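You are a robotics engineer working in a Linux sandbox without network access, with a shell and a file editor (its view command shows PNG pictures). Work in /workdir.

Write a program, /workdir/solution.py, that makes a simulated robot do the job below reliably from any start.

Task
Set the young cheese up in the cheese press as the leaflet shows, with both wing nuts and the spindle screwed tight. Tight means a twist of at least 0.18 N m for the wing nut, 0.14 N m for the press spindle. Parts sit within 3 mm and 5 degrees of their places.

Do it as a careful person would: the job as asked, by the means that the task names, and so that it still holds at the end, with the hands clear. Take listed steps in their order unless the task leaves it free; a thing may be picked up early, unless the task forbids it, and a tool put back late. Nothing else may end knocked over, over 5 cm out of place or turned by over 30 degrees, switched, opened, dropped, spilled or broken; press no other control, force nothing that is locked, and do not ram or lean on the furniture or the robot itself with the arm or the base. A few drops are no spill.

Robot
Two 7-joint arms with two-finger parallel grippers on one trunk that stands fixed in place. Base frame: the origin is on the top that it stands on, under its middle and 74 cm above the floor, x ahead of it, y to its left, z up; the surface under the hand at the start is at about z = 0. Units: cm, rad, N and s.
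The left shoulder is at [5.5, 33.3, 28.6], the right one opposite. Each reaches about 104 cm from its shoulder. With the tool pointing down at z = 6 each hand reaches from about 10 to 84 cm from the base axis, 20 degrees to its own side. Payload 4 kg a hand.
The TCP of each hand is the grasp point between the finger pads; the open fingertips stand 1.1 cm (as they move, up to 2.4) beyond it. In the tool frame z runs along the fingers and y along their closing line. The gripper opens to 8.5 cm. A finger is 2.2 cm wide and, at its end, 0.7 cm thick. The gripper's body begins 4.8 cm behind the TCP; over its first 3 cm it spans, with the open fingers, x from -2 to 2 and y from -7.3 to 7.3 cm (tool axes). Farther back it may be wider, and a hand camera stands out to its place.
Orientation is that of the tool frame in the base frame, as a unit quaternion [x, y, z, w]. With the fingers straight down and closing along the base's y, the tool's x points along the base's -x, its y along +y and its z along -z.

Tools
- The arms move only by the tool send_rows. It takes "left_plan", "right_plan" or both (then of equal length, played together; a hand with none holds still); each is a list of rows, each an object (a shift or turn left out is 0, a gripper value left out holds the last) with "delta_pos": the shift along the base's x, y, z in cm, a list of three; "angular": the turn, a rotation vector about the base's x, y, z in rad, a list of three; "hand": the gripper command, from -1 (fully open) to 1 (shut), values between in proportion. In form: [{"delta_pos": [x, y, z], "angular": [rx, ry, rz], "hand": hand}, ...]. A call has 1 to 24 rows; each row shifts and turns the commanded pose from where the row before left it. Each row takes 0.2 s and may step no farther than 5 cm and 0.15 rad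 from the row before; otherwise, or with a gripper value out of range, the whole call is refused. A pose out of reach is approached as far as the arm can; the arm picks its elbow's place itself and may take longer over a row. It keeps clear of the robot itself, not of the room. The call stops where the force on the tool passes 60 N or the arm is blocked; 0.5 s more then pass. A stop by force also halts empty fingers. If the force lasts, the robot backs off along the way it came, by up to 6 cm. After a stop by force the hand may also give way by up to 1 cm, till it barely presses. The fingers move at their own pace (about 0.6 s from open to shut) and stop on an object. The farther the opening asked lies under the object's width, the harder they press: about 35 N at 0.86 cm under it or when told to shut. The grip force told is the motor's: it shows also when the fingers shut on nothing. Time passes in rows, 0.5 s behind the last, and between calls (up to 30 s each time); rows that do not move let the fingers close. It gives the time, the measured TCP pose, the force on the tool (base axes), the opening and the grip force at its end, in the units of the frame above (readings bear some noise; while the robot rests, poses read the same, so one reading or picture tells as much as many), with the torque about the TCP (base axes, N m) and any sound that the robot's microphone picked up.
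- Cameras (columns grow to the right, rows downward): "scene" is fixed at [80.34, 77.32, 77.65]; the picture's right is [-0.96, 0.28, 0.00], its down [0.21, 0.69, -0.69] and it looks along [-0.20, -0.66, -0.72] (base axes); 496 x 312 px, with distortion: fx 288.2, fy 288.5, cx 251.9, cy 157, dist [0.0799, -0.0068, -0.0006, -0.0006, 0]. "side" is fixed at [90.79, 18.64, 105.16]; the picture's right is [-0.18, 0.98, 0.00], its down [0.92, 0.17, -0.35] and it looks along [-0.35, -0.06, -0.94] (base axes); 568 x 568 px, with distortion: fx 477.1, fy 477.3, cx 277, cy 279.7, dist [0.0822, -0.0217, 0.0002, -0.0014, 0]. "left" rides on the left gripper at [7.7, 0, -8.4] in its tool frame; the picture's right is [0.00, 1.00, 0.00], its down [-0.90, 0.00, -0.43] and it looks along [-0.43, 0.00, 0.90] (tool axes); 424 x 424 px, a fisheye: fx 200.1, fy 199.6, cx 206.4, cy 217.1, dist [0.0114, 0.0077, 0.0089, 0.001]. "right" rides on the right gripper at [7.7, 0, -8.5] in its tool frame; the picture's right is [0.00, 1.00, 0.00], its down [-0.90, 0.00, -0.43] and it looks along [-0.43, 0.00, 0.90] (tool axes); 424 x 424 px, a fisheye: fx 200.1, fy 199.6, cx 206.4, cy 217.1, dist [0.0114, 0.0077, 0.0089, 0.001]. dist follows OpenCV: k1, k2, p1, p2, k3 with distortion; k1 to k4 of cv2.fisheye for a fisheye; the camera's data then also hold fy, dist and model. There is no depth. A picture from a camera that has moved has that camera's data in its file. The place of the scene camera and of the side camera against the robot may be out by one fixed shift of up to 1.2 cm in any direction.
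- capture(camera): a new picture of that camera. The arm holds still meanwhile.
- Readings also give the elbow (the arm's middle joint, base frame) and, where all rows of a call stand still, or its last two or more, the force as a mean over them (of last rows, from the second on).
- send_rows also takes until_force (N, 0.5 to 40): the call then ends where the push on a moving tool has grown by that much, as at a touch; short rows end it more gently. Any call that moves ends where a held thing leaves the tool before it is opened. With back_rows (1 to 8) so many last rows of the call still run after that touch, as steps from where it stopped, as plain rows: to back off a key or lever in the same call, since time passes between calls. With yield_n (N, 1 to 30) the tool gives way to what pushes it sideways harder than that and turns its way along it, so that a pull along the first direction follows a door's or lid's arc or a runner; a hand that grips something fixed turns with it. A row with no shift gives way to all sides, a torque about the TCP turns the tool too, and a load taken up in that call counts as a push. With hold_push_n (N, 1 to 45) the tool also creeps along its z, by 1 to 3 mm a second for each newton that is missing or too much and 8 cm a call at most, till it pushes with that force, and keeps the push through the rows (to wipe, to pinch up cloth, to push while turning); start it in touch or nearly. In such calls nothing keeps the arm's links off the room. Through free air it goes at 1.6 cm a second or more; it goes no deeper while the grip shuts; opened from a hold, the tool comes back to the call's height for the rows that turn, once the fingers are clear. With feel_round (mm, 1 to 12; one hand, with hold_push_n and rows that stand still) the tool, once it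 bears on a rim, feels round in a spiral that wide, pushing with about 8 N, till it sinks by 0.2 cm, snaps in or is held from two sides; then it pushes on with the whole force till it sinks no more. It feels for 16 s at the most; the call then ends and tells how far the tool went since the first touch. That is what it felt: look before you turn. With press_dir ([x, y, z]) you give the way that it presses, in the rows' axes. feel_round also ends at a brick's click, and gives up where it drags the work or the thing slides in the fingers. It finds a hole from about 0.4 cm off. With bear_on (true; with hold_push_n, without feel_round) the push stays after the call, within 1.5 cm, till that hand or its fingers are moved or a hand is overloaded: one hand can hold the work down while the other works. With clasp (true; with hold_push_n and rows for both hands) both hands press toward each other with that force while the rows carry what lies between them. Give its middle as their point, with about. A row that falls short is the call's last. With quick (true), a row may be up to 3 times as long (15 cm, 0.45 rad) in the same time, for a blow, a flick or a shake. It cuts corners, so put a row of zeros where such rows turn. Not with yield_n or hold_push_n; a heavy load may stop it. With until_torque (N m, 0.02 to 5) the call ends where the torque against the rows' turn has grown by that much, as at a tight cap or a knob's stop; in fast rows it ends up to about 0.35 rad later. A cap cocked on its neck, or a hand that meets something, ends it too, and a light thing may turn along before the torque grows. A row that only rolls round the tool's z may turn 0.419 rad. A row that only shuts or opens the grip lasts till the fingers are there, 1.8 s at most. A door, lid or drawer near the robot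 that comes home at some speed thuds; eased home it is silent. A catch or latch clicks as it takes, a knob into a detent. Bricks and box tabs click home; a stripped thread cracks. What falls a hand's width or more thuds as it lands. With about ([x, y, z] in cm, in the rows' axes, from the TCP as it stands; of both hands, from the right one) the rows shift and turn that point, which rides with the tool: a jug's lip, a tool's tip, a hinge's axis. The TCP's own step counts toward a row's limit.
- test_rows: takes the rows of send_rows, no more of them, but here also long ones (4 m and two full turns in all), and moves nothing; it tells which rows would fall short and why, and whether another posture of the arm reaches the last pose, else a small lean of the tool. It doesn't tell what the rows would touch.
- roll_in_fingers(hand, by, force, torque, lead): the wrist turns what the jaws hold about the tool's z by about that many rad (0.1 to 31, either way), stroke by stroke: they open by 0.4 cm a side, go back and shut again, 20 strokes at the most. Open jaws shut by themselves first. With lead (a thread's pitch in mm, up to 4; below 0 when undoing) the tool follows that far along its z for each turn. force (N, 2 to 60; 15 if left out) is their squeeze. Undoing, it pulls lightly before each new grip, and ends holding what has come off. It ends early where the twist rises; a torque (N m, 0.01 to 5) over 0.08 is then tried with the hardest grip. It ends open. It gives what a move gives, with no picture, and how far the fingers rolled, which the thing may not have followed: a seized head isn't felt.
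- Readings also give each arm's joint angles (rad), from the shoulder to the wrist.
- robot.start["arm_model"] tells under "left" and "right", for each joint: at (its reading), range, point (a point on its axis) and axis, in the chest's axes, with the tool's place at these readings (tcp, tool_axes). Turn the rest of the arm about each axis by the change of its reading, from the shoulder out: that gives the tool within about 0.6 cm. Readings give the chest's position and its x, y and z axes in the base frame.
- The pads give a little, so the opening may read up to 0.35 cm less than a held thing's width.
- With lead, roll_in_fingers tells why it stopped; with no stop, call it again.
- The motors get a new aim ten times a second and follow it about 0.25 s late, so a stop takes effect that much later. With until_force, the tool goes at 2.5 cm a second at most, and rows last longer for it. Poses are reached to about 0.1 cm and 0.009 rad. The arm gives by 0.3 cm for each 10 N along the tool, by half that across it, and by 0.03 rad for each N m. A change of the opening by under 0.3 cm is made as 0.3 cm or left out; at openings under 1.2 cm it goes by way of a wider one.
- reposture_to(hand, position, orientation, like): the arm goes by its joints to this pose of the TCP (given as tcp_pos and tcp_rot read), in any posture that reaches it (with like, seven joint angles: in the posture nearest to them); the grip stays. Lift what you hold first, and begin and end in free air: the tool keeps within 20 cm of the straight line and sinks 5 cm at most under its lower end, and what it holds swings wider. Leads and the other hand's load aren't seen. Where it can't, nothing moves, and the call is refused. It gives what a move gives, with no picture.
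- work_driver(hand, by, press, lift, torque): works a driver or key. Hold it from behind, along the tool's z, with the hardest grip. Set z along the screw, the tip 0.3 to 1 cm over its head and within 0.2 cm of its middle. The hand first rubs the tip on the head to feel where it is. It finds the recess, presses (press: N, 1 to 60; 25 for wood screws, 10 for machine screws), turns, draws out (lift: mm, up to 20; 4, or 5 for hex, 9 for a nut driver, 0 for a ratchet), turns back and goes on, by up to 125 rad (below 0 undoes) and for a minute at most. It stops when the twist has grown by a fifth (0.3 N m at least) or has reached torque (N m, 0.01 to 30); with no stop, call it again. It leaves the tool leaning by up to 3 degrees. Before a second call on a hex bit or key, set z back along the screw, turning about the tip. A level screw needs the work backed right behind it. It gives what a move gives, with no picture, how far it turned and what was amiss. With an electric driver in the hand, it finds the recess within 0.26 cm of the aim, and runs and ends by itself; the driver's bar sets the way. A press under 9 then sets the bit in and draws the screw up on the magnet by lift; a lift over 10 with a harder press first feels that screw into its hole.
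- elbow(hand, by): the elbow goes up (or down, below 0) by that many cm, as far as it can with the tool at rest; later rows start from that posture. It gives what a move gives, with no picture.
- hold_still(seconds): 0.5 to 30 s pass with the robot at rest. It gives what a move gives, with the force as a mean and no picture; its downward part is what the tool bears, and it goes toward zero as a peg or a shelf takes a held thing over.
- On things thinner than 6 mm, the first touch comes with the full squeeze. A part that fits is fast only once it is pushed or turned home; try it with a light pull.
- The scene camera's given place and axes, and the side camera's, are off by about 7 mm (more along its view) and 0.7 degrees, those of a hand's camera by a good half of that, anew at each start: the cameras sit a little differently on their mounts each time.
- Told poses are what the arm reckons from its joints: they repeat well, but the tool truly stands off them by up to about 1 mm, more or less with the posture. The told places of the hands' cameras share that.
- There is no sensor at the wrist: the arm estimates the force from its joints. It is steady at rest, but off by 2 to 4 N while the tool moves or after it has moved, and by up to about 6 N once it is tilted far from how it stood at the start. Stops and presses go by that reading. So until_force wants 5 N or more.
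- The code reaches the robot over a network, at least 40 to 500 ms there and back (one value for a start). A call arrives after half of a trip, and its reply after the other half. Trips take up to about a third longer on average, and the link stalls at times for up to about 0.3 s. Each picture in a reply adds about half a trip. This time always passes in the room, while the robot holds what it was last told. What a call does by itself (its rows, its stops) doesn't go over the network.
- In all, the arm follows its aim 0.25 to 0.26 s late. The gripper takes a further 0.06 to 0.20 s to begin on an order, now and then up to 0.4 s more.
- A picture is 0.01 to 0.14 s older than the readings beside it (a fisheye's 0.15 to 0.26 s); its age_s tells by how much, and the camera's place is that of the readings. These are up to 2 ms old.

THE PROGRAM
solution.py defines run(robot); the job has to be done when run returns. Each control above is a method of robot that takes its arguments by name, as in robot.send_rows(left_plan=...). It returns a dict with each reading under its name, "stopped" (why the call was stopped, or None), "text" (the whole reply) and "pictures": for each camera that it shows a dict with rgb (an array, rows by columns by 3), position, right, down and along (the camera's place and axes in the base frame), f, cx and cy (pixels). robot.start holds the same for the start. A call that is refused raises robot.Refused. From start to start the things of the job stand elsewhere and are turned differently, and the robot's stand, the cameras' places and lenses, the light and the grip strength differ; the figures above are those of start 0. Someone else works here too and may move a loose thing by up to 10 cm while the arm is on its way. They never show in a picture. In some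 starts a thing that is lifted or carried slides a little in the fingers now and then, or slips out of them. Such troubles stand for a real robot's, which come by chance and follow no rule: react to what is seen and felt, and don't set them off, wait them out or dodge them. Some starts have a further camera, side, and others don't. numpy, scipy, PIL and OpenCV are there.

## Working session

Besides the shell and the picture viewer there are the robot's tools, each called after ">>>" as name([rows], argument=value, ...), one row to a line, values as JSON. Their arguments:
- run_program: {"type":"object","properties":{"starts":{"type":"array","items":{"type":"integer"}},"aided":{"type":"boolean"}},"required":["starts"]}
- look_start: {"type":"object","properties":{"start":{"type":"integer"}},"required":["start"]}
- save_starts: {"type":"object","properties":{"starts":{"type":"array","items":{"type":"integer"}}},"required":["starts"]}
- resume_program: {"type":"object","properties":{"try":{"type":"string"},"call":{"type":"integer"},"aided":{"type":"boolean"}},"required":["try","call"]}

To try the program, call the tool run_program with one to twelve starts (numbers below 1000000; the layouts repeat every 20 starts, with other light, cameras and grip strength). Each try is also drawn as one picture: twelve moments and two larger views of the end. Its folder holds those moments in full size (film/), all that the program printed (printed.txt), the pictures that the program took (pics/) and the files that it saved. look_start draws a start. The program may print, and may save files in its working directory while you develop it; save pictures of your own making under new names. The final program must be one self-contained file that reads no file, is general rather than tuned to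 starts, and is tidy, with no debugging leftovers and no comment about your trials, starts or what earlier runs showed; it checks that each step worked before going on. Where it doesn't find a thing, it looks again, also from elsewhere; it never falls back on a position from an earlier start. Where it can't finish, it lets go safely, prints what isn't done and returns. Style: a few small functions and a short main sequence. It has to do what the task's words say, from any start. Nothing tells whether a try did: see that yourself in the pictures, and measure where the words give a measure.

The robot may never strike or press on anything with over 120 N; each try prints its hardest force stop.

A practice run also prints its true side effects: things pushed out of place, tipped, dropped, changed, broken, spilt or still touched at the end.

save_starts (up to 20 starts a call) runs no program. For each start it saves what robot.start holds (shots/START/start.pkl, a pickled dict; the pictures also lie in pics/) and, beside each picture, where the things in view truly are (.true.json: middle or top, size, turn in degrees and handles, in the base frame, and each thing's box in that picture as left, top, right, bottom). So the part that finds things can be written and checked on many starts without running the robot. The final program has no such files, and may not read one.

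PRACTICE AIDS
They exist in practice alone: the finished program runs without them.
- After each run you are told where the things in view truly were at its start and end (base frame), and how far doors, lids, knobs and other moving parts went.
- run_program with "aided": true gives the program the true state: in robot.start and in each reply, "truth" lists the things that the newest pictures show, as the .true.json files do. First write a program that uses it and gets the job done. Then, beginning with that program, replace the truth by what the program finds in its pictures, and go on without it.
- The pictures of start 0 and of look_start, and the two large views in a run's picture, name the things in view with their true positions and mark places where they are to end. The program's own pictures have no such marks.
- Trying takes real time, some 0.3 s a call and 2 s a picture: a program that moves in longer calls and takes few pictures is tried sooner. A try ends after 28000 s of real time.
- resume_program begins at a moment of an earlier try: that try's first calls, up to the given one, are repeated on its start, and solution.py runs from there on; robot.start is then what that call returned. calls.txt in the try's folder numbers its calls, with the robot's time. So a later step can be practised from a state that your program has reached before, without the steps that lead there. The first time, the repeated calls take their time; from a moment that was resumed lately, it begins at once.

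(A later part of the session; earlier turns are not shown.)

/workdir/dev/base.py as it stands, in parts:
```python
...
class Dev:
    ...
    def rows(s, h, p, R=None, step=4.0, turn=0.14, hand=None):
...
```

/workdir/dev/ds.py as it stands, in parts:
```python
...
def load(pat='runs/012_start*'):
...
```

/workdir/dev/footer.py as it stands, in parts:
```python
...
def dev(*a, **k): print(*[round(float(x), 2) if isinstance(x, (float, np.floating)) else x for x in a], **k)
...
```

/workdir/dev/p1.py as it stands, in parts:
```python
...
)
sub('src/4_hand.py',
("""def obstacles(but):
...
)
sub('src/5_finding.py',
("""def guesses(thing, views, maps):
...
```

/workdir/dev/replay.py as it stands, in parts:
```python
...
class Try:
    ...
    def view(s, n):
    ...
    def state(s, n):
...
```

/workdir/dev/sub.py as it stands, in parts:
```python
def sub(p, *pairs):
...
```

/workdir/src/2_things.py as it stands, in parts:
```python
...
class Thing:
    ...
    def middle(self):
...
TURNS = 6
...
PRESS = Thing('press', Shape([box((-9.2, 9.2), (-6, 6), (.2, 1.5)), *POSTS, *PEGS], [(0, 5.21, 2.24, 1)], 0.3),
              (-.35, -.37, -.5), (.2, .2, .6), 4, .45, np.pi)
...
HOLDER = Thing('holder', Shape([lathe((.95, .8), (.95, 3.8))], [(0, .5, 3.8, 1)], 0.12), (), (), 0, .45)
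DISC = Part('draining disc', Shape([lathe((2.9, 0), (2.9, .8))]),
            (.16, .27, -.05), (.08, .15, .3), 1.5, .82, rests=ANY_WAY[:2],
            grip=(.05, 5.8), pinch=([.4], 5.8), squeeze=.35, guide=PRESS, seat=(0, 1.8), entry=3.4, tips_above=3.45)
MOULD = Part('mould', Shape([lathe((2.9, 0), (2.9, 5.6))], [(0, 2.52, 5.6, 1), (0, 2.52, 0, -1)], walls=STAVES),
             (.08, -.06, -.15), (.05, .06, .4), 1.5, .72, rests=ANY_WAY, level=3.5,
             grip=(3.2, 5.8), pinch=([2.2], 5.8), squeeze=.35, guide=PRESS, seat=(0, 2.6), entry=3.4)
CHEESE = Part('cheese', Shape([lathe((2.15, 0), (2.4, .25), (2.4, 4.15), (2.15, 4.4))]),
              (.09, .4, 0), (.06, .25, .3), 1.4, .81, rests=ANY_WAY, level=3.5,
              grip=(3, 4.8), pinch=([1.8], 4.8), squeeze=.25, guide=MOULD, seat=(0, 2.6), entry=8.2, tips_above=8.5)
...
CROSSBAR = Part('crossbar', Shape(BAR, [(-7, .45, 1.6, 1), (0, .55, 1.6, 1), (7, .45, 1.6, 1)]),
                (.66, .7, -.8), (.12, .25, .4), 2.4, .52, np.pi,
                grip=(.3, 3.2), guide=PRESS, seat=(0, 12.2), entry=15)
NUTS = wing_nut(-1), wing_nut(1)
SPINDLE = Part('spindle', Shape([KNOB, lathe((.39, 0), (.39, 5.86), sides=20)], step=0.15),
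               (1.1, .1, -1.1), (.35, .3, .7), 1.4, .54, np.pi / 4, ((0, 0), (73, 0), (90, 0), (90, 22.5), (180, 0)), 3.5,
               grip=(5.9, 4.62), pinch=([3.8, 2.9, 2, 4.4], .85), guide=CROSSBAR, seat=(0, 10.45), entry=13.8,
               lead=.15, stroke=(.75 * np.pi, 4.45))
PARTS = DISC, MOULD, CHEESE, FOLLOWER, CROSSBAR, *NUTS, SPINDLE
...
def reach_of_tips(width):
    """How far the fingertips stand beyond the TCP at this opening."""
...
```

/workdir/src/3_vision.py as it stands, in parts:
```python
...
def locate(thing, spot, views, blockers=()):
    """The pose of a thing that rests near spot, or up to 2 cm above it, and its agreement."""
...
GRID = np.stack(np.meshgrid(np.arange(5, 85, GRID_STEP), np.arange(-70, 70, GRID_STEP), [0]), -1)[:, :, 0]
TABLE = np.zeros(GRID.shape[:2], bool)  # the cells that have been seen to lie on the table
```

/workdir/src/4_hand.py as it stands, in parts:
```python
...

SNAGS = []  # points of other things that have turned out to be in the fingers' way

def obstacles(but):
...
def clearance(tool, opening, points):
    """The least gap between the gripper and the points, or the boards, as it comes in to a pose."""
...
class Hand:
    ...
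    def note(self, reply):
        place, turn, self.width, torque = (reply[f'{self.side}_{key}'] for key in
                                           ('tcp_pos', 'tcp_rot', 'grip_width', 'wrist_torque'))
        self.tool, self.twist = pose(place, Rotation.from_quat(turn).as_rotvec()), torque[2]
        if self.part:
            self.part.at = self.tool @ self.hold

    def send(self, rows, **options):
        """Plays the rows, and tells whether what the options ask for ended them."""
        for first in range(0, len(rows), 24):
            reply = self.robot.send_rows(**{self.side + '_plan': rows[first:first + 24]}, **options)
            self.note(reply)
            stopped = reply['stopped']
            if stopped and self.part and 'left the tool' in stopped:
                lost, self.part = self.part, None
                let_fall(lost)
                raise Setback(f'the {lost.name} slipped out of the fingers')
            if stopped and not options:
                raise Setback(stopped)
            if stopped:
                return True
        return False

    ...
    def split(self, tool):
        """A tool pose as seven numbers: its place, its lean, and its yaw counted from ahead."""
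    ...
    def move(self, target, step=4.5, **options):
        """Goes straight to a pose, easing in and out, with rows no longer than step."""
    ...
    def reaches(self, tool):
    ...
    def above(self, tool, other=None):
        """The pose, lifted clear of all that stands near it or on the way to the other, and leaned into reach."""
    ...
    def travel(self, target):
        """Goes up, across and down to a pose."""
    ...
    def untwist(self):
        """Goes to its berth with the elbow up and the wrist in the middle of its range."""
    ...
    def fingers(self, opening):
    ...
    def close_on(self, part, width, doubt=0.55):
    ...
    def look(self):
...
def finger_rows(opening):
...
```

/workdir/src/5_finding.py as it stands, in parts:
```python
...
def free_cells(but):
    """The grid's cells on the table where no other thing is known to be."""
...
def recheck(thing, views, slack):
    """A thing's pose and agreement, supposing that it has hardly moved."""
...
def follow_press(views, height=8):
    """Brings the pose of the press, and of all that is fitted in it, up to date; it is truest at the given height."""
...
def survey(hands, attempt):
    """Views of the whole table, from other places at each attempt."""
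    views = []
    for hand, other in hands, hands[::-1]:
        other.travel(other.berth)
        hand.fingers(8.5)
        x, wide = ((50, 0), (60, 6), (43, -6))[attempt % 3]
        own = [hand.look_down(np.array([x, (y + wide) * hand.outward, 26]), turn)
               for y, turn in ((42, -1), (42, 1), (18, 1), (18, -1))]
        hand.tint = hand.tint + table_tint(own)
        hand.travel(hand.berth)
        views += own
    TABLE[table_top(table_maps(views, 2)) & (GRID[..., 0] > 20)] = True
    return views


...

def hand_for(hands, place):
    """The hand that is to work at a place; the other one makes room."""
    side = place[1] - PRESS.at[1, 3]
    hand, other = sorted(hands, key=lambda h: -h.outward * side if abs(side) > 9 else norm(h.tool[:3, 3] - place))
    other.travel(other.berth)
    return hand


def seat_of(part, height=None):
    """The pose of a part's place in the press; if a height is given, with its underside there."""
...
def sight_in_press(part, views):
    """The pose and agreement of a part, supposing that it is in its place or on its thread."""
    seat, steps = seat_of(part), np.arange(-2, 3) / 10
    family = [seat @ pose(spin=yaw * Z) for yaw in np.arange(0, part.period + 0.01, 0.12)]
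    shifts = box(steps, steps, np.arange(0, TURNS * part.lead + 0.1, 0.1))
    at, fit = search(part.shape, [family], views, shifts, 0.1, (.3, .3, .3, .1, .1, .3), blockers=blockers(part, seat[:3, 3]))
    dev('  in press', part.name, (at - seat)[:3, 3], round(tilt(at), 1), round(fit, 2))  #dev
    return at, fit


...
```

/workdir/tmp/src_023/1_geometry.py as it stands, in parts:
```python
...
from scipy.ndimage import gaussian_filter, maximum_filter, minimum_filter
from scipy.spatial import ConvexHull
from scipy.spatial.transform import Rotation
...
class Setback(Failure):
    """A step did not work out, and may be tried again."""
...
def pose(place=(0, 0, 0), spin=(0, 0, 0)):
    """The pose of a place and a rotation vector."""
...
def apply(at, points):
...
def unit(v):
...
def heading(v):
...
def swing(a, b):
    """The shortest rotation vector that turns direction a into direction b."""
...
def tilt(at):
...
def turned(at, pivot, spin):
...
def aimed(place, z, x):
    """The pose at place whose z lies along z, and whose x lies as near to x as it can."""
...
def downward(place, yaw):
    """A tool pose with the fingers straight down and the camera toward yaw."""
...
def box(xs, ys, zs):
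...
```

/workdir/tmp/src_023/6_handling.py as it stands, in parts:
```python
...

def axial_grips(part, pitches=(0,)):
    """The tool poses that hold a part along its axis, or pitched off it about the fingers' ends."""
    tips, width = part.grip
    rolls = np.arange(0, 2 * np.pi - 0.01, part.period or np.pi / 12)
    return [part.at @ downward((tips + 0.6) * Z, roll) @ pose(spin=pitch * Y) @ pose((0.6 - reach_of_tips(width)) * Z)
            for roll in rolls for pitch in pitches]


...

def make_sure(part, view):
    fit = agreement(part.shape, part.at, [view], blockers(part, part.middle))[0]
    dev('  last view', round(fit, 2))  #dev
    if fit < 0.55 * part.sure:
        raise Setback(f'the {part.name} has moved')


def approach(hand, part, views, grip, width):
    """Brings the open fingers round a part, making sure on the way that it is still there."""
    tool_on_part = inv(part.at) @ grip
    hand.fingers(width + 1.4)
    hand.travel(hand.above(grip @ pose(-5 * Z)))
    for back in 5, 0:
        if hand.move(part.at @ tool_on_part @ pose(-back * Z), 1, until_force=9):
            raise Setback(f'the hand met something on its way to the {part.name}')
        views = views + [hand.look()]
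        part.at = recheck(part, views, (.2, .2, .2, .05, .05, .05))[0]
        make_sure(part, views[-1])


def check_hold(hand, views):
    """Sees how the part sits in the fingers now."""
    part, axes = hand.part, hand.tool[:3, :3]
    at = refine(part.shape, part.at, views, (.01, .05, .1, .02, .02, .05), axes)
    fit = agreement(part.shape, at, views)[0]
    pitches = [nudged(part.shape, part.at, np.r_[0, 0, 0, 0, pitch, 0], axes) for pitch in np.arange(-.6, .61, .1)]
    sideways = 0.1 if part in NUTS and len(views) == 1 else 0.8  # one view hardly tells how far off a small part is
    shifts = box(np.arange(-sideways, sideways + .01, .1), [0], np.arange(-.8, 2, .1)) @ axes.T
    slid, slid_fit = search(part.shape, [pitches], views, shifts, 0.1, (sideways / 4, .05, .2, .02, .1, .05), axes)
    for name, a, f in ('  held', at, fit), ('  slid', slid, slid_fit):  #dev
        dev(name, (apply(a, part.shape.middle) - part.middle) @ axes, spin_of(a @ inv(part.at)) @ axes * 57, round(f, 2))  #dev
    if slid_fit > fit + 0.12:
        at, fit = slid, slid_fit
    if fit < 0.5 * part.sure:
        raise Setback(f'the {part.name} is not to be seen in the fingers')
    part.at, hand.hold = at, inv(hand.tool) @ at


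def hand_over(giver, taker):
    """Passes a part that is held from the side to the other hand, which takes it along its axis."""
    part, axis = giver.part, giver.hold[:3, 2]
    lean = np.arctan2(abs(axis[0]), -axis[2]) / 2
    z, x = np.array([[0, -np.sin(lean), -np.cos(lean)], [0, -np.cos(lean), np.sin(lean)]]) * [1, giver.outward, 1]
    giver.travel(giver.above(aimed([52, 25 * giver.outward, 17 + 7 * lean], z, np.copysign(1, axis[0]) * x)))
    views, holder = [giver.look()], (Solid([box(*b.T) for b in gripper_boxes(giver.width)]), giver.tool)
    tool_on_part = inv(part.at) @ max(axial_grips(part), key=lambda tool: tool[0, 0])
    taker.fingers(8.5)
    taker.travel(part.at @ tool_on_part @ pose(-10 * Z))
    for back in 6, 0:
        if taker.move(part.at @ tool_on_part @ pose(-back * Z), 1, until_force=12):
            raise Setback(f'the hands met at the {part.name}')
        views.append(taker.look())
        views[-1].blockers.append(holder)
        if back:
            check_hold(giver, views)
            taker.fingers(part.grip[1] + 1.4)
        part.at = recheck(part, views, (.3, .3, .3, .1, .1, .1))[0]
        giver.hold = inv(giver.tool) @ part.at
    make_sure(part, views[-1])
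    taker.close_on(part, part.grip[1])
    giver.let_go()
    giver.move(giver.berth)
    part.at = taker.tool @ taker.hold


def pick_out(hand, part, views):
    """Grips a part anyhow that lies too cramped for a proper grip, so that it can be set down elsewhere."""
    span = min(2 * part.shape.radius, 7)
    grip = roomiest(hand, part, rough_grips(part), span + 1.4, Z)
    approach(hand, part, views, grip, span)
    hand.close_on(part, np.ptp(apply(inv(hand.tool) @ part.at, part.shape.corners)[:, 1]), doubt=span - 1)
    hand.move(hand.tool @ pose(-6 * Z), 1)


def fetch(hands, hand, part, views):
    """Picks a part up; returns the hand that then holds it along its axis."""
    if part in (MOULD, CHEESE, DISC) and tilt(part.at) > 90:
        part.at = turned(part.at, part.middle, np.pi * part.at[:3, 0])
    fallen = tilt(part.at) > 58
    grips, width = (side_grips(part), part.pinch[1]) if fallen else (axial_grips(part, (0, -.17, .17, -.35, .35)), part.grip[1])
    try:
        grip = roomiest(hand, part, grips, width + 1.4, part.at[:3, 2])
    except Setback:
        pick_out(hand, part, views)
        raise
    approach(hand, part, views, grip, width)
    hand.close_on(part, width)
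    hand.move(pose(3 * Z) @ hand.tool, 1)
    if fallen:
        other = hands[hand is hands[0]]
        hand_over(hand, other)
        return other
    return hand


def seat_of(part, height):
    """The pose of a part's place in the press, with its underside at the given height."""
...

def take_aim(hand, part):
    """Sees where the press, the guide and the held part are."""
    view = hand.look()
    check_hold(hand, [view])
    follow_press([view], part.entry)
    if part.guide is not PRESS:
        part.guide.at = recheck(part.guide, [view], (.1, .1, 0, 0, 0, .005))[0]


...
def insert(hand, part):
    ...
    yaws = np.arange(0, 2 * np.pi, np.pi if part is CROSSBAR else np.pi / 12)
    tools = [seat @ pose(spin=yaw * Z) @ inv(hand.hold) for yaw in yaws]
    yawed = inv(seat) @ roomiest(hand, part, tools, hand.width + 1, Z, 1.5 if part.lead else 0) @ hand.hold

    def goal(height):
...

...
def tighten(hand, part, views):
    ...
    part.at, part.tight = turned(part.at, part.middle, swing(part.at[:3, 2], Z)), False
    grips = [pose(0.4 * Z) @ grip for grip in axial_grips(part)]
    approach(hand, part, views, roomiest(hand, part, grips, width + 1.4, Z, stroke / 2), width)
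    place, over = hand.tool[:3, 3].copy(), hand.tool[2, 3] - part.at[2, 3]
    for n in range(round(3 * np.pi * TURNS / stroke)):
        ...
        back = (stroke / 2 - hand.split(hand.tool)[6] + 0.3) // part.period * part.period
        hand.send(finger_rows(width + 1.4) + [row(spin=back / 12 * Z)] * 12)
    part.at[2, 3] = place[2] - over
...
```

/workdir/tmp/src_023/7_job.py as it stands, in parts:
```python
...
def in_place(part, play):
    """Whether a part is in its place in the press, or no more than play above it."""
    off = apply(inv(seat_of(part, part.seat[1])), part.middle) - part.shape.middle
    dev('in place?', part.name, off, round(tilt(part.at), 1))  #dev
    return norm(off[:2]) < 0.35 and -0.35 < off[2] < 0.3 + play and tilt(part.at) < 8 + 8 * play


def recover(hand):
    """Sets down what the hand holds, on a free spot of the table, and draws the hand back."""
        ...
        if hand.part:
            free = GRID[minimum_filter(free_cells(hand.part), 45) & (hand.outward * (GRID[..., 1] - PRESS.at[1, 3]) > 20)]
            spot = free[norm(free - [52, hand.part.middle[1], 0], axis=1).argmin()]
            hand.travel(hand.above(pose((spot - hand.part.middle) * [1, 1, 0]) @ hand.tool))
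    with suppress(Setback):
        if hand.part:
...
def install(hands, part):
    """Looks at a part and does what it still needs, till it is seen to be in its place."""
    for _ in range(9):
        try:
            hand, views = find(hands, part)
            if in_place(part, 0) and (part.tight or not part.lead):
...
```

```bash
cd /workdir && export OMP_NUM_THREADS=1 && cat > dev/p2.py <<'E'
from sub import sub
s=open('src/6_handling.py').read()
a=s.index('def axial_grips'); b=s.index('def make_sure')
s=s[:a]+'''# A grip is a tool pose and the width of the part between the fingers.

def axial_grips(part, pitches=(0,)):
    """The grips that hold a part along its axis, or pitched off it about the fingers' ends."""
    tips, width = part.grip
    rolls = np.arange(0, 2 * np.pi - 0.01, part.period or np.pi / 12)
    for roll, pitch in product(rolls, pitches):
        ends = part.at @ downward((tips + 0.6) * Z, roll) @ pose(spin=pitch * Y)
        yield ends @ pose((0.6 - reach_of_tips(width)) * Z), width


def side_grips(part):
    """The grips that hold a fallen part from above, and leave its top free for the other hand."""
    (heights, width), axis = part.pinch, part.at[:3, 2]
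    if part in NUTS:
        closings = [part.at[:3, 0]]
    elif tilt(part.at) < 160:
        closings = [unit(np.cross(Z, axis))]
    else:
        closings = [part.at[:3, :2] @ [np.cos(a), np.sin(a)] for a in np.arange(0, np.pi, np.pi / 8)]
    for height, y in product(heights, closings + [-y for y in closings]):
        place, z = apply(part.at, height * Z), unit(-Z + y * y[2] + axis * max(axis[2], 0))
        depth = min(1, place[2] - part.underside - 0.15)
        yield aimed(place + z * (depth - reach_of_tips(width)), z, np.cross(y, z)), width


def rough_grips(part):
    """Grips that hold a part anyhow, from above."""
    cloud = apply(part.at, part.shape.cloud)
    place = np.r_[part.middle[:2], max(part.underside + 0.9, cloud[:, 2].max() - 3.5)]
    yaws = heading(part.at[:, 0]) + np.arange(0, 2 * np.pi, np.pi / 8)
    for yaw, pitch, share in product(yaws, (0, -.3, .3, -.6, .6), (0, -.45, .45)):
        ends = downward(place, yaw) @ pose(share * part.shape.radius * X, pitch * Y)
        x, y, z = apply(inv(ends), cloud).T
        y = y[(abs(x) < 1.1) & (z < 0.6)]
        if len(y) > 5 and np.ptp(y) < 6.5:
            yield ends @ pose([0, (y.min() + y.max()) / 2, 0.6 - reach_of_tips(np.ptp(y))]), np.ptp(y)


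def roomiest(hand, part, grips, axis=Z, yaw=0, play=PLAY):
    """Of these grips, one that has room and is in reach; the nearer to the axis and the yaw the better."""
    points, ranked = obstacles(part), []
    for tool, width in grips:
        turn = hand.split(tool)[6]
        if abs(turn) < 2.5 and hand.reaches(tool) and hand.reaches(tool @ pose(-5 * Z)):
            room, askew = clearance(tool, width + play, points), norm(swing(-axis, tool[:3, 2]))
            if room > 0.15 and clearance(tool, width, points) > 0:
                merit = min(room, 1.5) - 0.15 * abs(turn - yaw) - abs(tool[2, 1]) - 5 * askew - 0.5 * width
                ranked.append((merit, (tool, width)))
    if not ranked:
        raise Setback(f'there is no room for the gripper at the {part.name}')
    dev('roomiest', part.name, len(ranked), *[(round(clearance(t, w + play, points), 2), round(w, 1), hand.split(t)) for _, (t, w) in [max(ranked, key=lambda r: r[0])]][0])  #dev
    return max(ranked, key=lambda r: r[0])[1]


'''+s[b:]
a=s.index('def approach'); b=s.index('def check_hold')
s=s[:a]+'''def approach(hand, part, views, grip):
    """Brings the open fingers round a part, making sure on the way that it is still there."""
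    tool, width = grip
    tool_on_part = inv(part.at) @ tool
    hand.fingers(width + PLAY)
    hand.travel(hand.above(tool @ pose(-5 * Z)))
    for back in 5, 0:
        if hand.move(part.at @ tool_on_part @ pose(-back * Z), 1, until_force=9):
            tips = box((-.6, .6), (-hand.width / 2 - .4, hand.width / 2 + .4), [reach_of_tips(hand.width)])
            SNAGS.append(apply(hand.tool, tips))
            raise Setback(f'the hand met something on its way to the {part.name}')
        views = views + [hand.look()]
        part.at = recheck(part, views, (.2, .2, .2, .05, .05, .05))[0]
        make_sure(part, views[-1])


def take(hand, part, views, grip, way, doubt):
    """Grips a part and draws it out along the way, unless something holds it back."""
    approach(hand, part, views, grip)
    hand.close_on(part, grip[1], doubt)
    if hand.move(pose(way) @ hand.tool, 1, until_force=15):
        hand.part = None
        raise Setback(f'something holds the {part.name} back')


'''+s[b:]
a=s.index('def pick_out'); b=s.index('def take_aim')
s=s[:a]+'''def fetch(hands, hand, part, views):
    """Picks a part up; returns the hand that then holds it along its axis."""
    if part in (MOULD, CHEESE, DISC) and tilt(part.at) > 90:
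        part.at = turned(part.at, part.middle, np.pi * part.at[:3, 0])
    note_holder(part, views)
    fallen = tilt(part.at) > 58
    grips = side_grips(part) if fallen else axial_grips(part, (0, -.17, .17, -.35, .35))
    try:
        grip = roomiest(hand, part, grips, part.at[:3, 2])
    except Setback:
        grip = roomiest(hand, part, rough_grips(part))
        take(hand, part, views, grip, -6 * grip[0][:3, 2], doubt=1.2)
        raise Setback(f'the {part.name} needs more room round it') from None
    take(hand, part, views, grip, 3 * Z, doubt=0.55)
    if fallen:
        other = hands[hand is hands[0]]
        hand_over(hand, other)
        return other
    return hand


'''+s[b:]
open('src/6_handling.py','w').write(s)
sub('src/6_handling.py',
("max(axial_grips(part), key=lambda tool: tool[0, 0])","max((tool for tool, _ in axial_grips(part)), key=lambda tool: tool[0, 0])"),
("    for back in 6, 0:\n        if taker","    for back in 7, 5, 0:\n        if taker"),
("""        if back:
            check_hold(giver, views)
            taker.fingers(part.grip[1] + 1.4)""","""        if back == 7:
            check_hold(giver, views)
            taker.fingers(part.grip[1] + PLAY)"""),
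("""    tools = [seat @ pose(spin=yaw * Z) @ inv(hand.hold) for yaw in yaws]
    yawed = inv(seat) @ roomiest(hand, part, tools, hand.width + 1, Z, 1.5 if part.lead else 0) @ hand.hold
""","""    grips = [(seat @ pose(spin=yaw * Z) @ inv(hand.hold), hand.width) for yaw in yaws]
    yawed = inv(seat) @ roomiest(hand, part, grips, yaw=1.5 if part.lead else 0, play=1)[0] @ hand.hold
"""),
("""    grips = [pose(0.4 * Z) @ grip for grip in axial_grips(part)]
    approach(hand, part, views, roomiest(hand, part, grips, width + 1.4, Z, stroke / 2), width)
""","""    grips = [(pose(0.4 * Z) @ tool, width) for tool, _ in axial_grips(part)]
    approach(hand, part, views, roomiest(hand, part, grips, yaw=stroke / 2))
"""),
("finger_rows(width + 1.4)","finger_rows(width + PLAY)"),
)
sub('src/4_hand.py',
("SNAGS = []","PLAY = 1.4  # by how much the fingers open wider than what they are to take\nSNAGS = []"),
("""            reply = self.robot.send_rows(**{self.side + '_plan': rows[first:first + 24]}, **options)
""","""            try:
                reply = self.robot.send_rows(**{self.side + '_plan': rows[first:first + 24]}, **options)
            except self.robot.Refused as refusal:
                raise Setback(refusal) from None
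"""),
)
sub('src/5_finding.py',
("""def hand_for(hands, place):""","""def note_holder(part, views):
    \"\"\"Counts the spindle's holder among the snags, if it stands near the part.\"\"\"
    found = [locate(HOLDER, part.middle * [1, 1, 0] + shift, views, [(part.shape, part.at)]) for shift in box((-3, 3), (-3, 3), [0])]
    at, fit = max(found, key=lambda f: f[1])
    if fit >= HOLDER.sure:
        dev('holder', at[:3, 3] - part.middle, fit)  #dev
        SNAGS.append(apply(at, HOLDER.shape.cloud))


def hand_for(hands, place):"""))
sub('src/7_job.py',
("seat_of(part, part.seat[1])","seat_of(part)"),
("< 0.35 and -0.35 < off[2] < 0.3 + play and tilt(part.at) < 8 + 8 * play","< 0.7 and -0.45 < off[2] < 0.35 + play and tilt(part.at) < 10 + 10 * play"),
("""def recover(hand):""","""def free_spot(hand):
    \"\"\"A spot of the table on the hand's side that is well clear of everything.\"\"\"
    cells = GRID[minimum_filter(TABLE, 50)]
    room = KDTree(obstacles(hand.part)[:, :2]).query(cells[:, :2])[0]
    return cells[np.argmax(np.minimum(room, 11) - 0.15 * norm(cells - [52, 30 * hand.outward, 0], axis=1))]


def recover(hand):"""),
("""            free = GRID[minimum_filter(free_cells(hand.part), 45) & (hand.outward * (GRID[..., 1] - PRESS.at[1, 3]) > 20)]
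            spot = free[norm(free - [52, hand.part.middle[1], 0], axis=1).argmin()]
            hand.travel(hand.above(pose((spot - hand.part.middle) * [1, 1, 0]) @ hand.tool))
""","""            hand.travel(hand.above(pose((free_spot(hand) - hand.part.middle) * [1, 1, 0]) @ hand.tool))
"""),
("""    for _ in range(9):
        try:
""","""    for attempt in range(12):
        if attempt % 4 == 0:
            SNAGS.clear()
        try:
"""),
)
sub('src/1_geometry.py',("import ConvexHull","import ConvexHull, KDTree"))
E
python3 dev/p2.py; cat > dev/o9.py <<'E'
import pickle,glob,sys,numpy as np
np.set_printoptions(suppress=True,precision=2,linewidth=170)
for f in sorted(glob.glob('runs/%s*/log.pkl'%sys.argv[1])):
    L=pickle.load(open(f,'rb')); R=[c[2] for c in L['calls'] if not isinstance(c[2],str) and 'left_elbow' in c[2]][4:]
    for s in ('left','right'):
        q=np.array([r[s+'_joint angles'] for r in R]); e=np.array([r[s+'_elbow'] for r in R])
        print(f[9:-8],s[0],'elb z min %.0f'%e[:,2].min(),'qmin',q.min(0).round(1),'qmax',q.max(0).round(1),'end',q[-1].round(1)[[0,2,4]])
print([j['range'] for j in L['start']['arm_model']['left']['joints']] if 'joints' in L['start']['arm_model']['left'] else L['start']['arm_model']['left'])
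E
python3 dev/o9.py 023 | cut -c1-400
```

```text
start10 l elb z min 40 qmin [-0.2  0.2 -0.6  0.9 -1.3  0.8 -2.1] qmax [1.4 1.3 1.8 2.  0.4 1.8 2.7] end [ 0.5  0.9 -0.2]
start10 r elb z min 55 qmin [-0.6  0.2 -0.7  1.2 -0.6  0.5 -1.8] qmax [0.9 0.9 0.7 2.1 0.5 1.4 1.8] end [-0.2  0.  -0. ]
start11 l elb z min 43 qmin [-0.7  0.2 -0.8  1.3 -1.2  0.5 -1.9] qmax [1.4 1.2 1.8 2.2 0.5 1.8 2.8] end [ 0.1  0.3 -0.1]
start11 r elb z min 51 qmin [-0.4  0.2 -0.6  1.2 -1.7  0.4 -1.8] qmax [1.2 1.  0.8 2.2 0.4 1.6 2. ] end [ 0.3  0.6 -0.2]
start15 l elb z min 43 qmin [-0.2  0.2 -0.7  0.9 -1.4  0.3 -1.9] qmax [1.4 1.2 1.8 2.  0.4 1.8 2.7] end [ 0.4  0.8 -0.2]
start15 r elb z min 41 qmin [-0.7  0.2 -1.1  1.3 -1.2  0.3 -1.9] qmax [0.9 1.3 0.6 2.1 0.6 1.5 1.7] end [-0.2 -0.   0. ]
start16 l elb z min 38 qmin [-0.3  0.2 -0.6  0.8 -1.4  0.8 -1.9] qmax [1.3 1.3 1.8 1.9 0.5 1.8 3. ] end [ 0.4  0.8 -0.2]
start16 r elb z min 55 qmin [-0.5 -0.  -0.8  1.1 -0.8  0.  -1.9] qmax [0.9 0.9 0.7 2.5 0.5 1.5 1.8] end [-0.1  0.2 -0. ]
start17 l elb z min 61 qmin [-0.3  0.2 -0.6  1.1 -0.2  1.1 -1.4] qmax [0.7 0.7 0.4 1.8 0.4 1.5 1.2] end [-0.2 -0.1  0. ]
start17 r elb z min 47 qmin [-0.3  0.2 -0.7  0.6 -0.7  0.6 -1.8] qmax [1.  1.1 1.1 2.2 0.5 1.7 2. ] end [ 0.4  0.7 -0.2]
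start19 l elb z min 42 qmin [-0.3  0.2 -0.7  1.  -1.3  0.5 -1.9] qmax [1.6 1.2 1.7 2.1 0.4 1.8 2.7] end [ 0.8  1.7 -0.7]
start19 r elb z min 58 qmin [-0.6  0.1 -0.7  1.3 -0.8  0.4 -1.8] qmax [1.  0.8 0.7 2.3 0.5 1.3 1.9] end [-0.   0.2 -0.1]
start2 l elb z min 52 qmin [-0.5  0.2 -0.7  1.2 -1.2  0.6 -1.9] qmax [1.4 1.  1.5 2.  0.4 1.8 2.4] end [ 0.4  0.8 -0.2]
start2 r elb z min 53 qmin [-0.7  0.2 -1.4  1.  -1.3  0.5 -2.2] qmax [1.  0.9 0.7 2.  0.9 1.4 1.9] end [-0.4 -0.3  0.1]
start5 l elb z min 43 qmin [-0.5  0.2 -0.6  1.1 -1.2  0.7 -1.7] qmax [1.6 1.2 1.8 2.2 0.3 1.8 2.7] end [ 0.8  1.6 -0.6]
start5 r elb z min 52 qmin [-0.5  0.2 -0.7  0.9 -1.   0.5 -1.9] qmax [1.  1.  0.7 2.  0.5 1.7 1.8] end [-0.1  0.2 -0. ]
start7 l elb z min 64 qmin [-0.3  0.2 -0.6  1.3 -0.1  1.1 -1.4] qmax [0.6 0.6 0.3 1.6 0.4 1.5 1.1] end [-0.1  0.1 -0. ]
start7 r elb z min 45 qmin [-1.5  0.1 -1.9  1.2 -0.5  0.4 -2.7] qmax [1.  1.2 0.8 2.5 1.3 1.6 1.9] end [-1.  -1.6  0.7]
start8 l elb z min 43 qmin [-0.4  0.2 -0.6  0.7 -1.2  0.6 -1.9] qmax [1.3 1.2 1.7 2.1 0.4 1.8 2.7] end [ 0.7  1.4 -0.5]
start8 r elb z min 53 qmin [-0.4  0.2 -0.7  0.9 -0.5  0.6 -1.8] qmax [0.9 0.9 0.7 1.9 0.5 1.5 1.8] end [-0.2 -0.   0. ]
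{'at': [0.01414, 0.30159, -0.53529, 1.62385, 0.16092, 1.26117, 2.56424], 'range': [[-3.05433, 3.05433], [-2.19911, 2.19911], [-3.05433, 3.05433], [0.03491, 2.53073], [-3.05433, 3.05433], [-2.04204, 2.04204], [-3.05433, 3.05433]], 'point': [[6.0, 33.0, -12.83], [6.01, 33.54, 0.0], [12.26, 34.09, 20.09], [18.19, 33.45, 40.28], [34.49, 22.06, 34.0], [42.92, 16.52, 30.76], [42.91, 16.53, 14.02]], 'axi
```

```bash
cd /workdir && export OMP_NUM_THREADS=1 && cat > dev/p3.py <<'E'
from sub import sub
sub('src/4_hand.py',
("""        place, turn, self.width, torque = (reply[f'{self.side}_{key}'] for key in
                                           ('tcp_pos', 'tcp_rot', 'grip_width', 'wrist_torque'))
        self.tool, self.twist = pose(place, Rotation.from_quat(turn).as_rotvec()), torque[2]
""","""        place, turn, self.width, torque, joints = (reply[f'{self.side}_{key}'] for key in
                                                   ('tcp_pos', 'tcp_rot', 'grip_width', 'wrist_torque', 'joint angles'))
        self.tool = pose(place, Rotation.from_quat(turn).as_rotvec())
        self.twist, self.elbow_out = torque[2], abs(joints[2]) > 1.05
"""))
sub('src/5_finding.py',
("""    other.travel(other.berth)
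    return hand
""","""    other.travel(other.berth)
    if hand.elbow_out:
        hand.travel(hand.berth)
        with suppress(Failure):
            hand.untwist()
    return hand
"""))
E
python3 dev/p3.py; python3 build.py; cat > dev/q1.py <<'E'
from replay import *
# offline checks of the new grips and the look in the press
T=Try('023_start8'); h=T.state(112); views=[T.view(n) for n in (109,110,111)]; h.width=8.5
note_holder(SPINDLE,views); t0=time.time(); g=roomiest(h,SPINDLE,side_grips(SPINDLE),SPINDLE.at[:3,2]); print(apply(inv(SPINDLE.at),g[0][:3,3]))
roomiest(h,SPINDLE,rough_grips(SPINDLE)); print(time.time()-t0); SNAGS.clear()
T=Try('023_start16'); h=T.state(67); t0=time.time(); g=roomiest(h,CROSSBAR,rough_grips(CROSSBAR)); print(inv(CROSSBAR.at)@g[0],time.time()-t0)
h.part=CROSSBAR; print(free_spot(h))
T=Try('023_start7'); h=T.state(32); print(h.side,MOULD.at[:3,3],tilt(MOULD.at)); roomiest(h,MOULD,axial_grips(MOULD,(0,-.17,.17,-.35,.35)),MOULD.at[:3,2])
T=Try('023_start15'); h=T.state(72)
for p in PARTS[5:]: roomiest(h,p,rough_grips(p))
core.dev=lambda *a,**k:None
for run in ['023_start%d'%s for s in (2,5,8,10,11,15,16,19)]:
    T = Try(run); o=[]
    for n in range(19,len(T.looks)-1):
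        L=T.looks[n-1:n+2]
        if all(l['width']>8.3 and l['part'] is None for l in L) and norm((L[0]['tool']-L[2]['tool'])[:3,3])<1 and norm((L[0]['tool']-L[1]['tool'])[:3,3])<1:
            T.state(n+2); d=norm((L[0]['tool'][:2,3]-PRESS.at[:2,3]))
            if d>8: continue
            p=next((p for p in PARTS if not p.fitted),None); views=[T.view(j) for j in range(n,n+3)]
            import io,contextlib
            with contextlib.redirect_stdout(io.StringIO()):
                follow_press(views); at,fit=sight_in_press(p,views); p.at=at; ok=in_place(p,0),in_place(p,TURNS*p.lead)
            o.append('%s %.2f %.2f %d%d'%(p.name[:2],fit/p.sure,at[2,3]-p.seat[1],*ok))
    print(run[-2:],' | '.join(o))
E
python3 dev/q1.py
```

```text
1218 lines
holder [-2.56 -2.08 -3.1 ] 0.68
roomiest spindle 1 0.57 0.8 [44.11 32.62  4.63  0.   -0.    0.   -0.39]
[-0.01  1.51  2.  ]
roomiest spindle 71 2.66 1.7 [50.61 31.87  3.82 -0.    0.    0.    0.02]
1.0328330993652344
roomiest crossbar 101 1.53 2.2 [64.69 26.28  3.42 -0.    0.    0.   -1.42]
[[-1.    0.    0.   -3.8 ]
 [ 0.    1.    0.08 -0.09]
 [-0.    0.08 -1.    2.65]
 [ 0.    0.    0.    1.  ]] 0.6485769748687744
[47.35 26.6   0.  ]
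right [ 33.22 -36.06   0.64] 11.684163655251451
roomiest mould 18 6.55 5.8 [ 32.4  -36.1    5.75   0.03  -0.04   0.    -0.06]
roomiest wing nut 76 1.37 1.8 [44.02  9.18  2.7  -0.    0.    0.   -0.3 ]
roomiest wing nut 172 3.68 1.8 [49.41 34.59  3.39 -0.    0.    0.   -0.95]
roomiest spindle 163 4.36 0.8 [52.05 22.95  4.14 -0.   -0.    0.    1.41]
t2 dr 1.11 0.07 11 | mo 1.25 -0.00 11 | ch 1.11 -0.02 11 | fo 1.11 -0.02 11 | cr 1.18 -0.05 11 | wi 1.46 0.63 01 | wi 1.47 -0.10 11 | wi 1.24 0.72 01 | wi 1.42 -0.03 11 | sp 1.28 0.71 01 | sp 1.28 -0.08 11
t5 dr 1.14 0.12 11 | mo 1.28 0.04 11 | ch 1.12 0.03 11 | fo 1.21 0.07 11 | cr 1.29 -0.01 11 | wi 1.35 0.72 01 | wi 1.43 -0.01 11 | wi 1.45 0.70 01 | wi 1.46 -0.03 11 | sp 1.23 0.79 01 | sp 1.21 -0.03 11
t8 dr 1.13 0.10 11 | mo 1.28 0.05 11 | ch 1.09 0.04 11 | fo 1.16 0.05 11 | cr 1.19 -0.02 11 | wi 1.39 0.69 01 | wi 1.30 -0.05 11 | wi 1.45 0.66 01 | wi 1.49 -0.01 11
10 dr 1.13 0.02 11 | mo 1.23 -0.01 11 | ch 1.11 -0.08 11 | fo 1.09 -0.04 11 | cr 1.33 -0.04 11 | wi 1.44 0.65 01 | wi 1.41 -0.05 11 | wi 1.44 0.64 01 | wi 1.46 -0.09 11 | sp 1.28 0.65 01 | sp 1.23 -0.11 11
11 dr 1.14 0.10 11 | mo 1.26 -0.00 11 | ch 1.10 -0.09 11 | fo 1.14 0.06 11 | cr 1.27 -0.11 11 | wi 1.39 0.58 01 | wi 1.44 -0.08 11 | wi 1.46 0.63 01 | wi 1.45 -0.12 11 | sp 1.23 0.71 01 | sp 1.19 -0.07 11
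15 dr 1.12 0.05 11 | mo 1.25 0.03 11 | ch 1.12 0.01 11 | fo 1.16 0.03 11 | cr 1.25 -0.13 11 | wi 1.32 0.58 01 | wi 1.44 -0.12 11 | wi 1.40 0.55 01 | wi 1.42 -0.15 11 | sp 1.27 0.76 01 | sp 1.28 -0.03 11
16 dr 1.15 0.16 11 | mo 1.25 -0.03 11 | ch 1.13 -0.07 11 | fo 1.16 -0.03 11 | cr 1.22 -0.09 11 | wi 1.41 0.64 01 | wi 1.35 -0.01 11 | wi 1.37 -0.02 11 | wi 1.37 0.69 01 | wi 1.40 -0.05 11 | sp 1.14 0.66 01 | sp 1.12 -0.11 11
19 dr 1.13 0.14 11 | mo 1.30 0.13 11 | ch 1.11 0.09 11 | fo 1.11 0.11 11 | cr 1.28 0.03 11 | wi 1.34 0.67 01 | wi 1.36 0.10 11 | wi 1.35 0.71 01 | wi 1.39 -0.01 11 | sp 1.22 0.82 01 | sp 1.20 0.09 11
```

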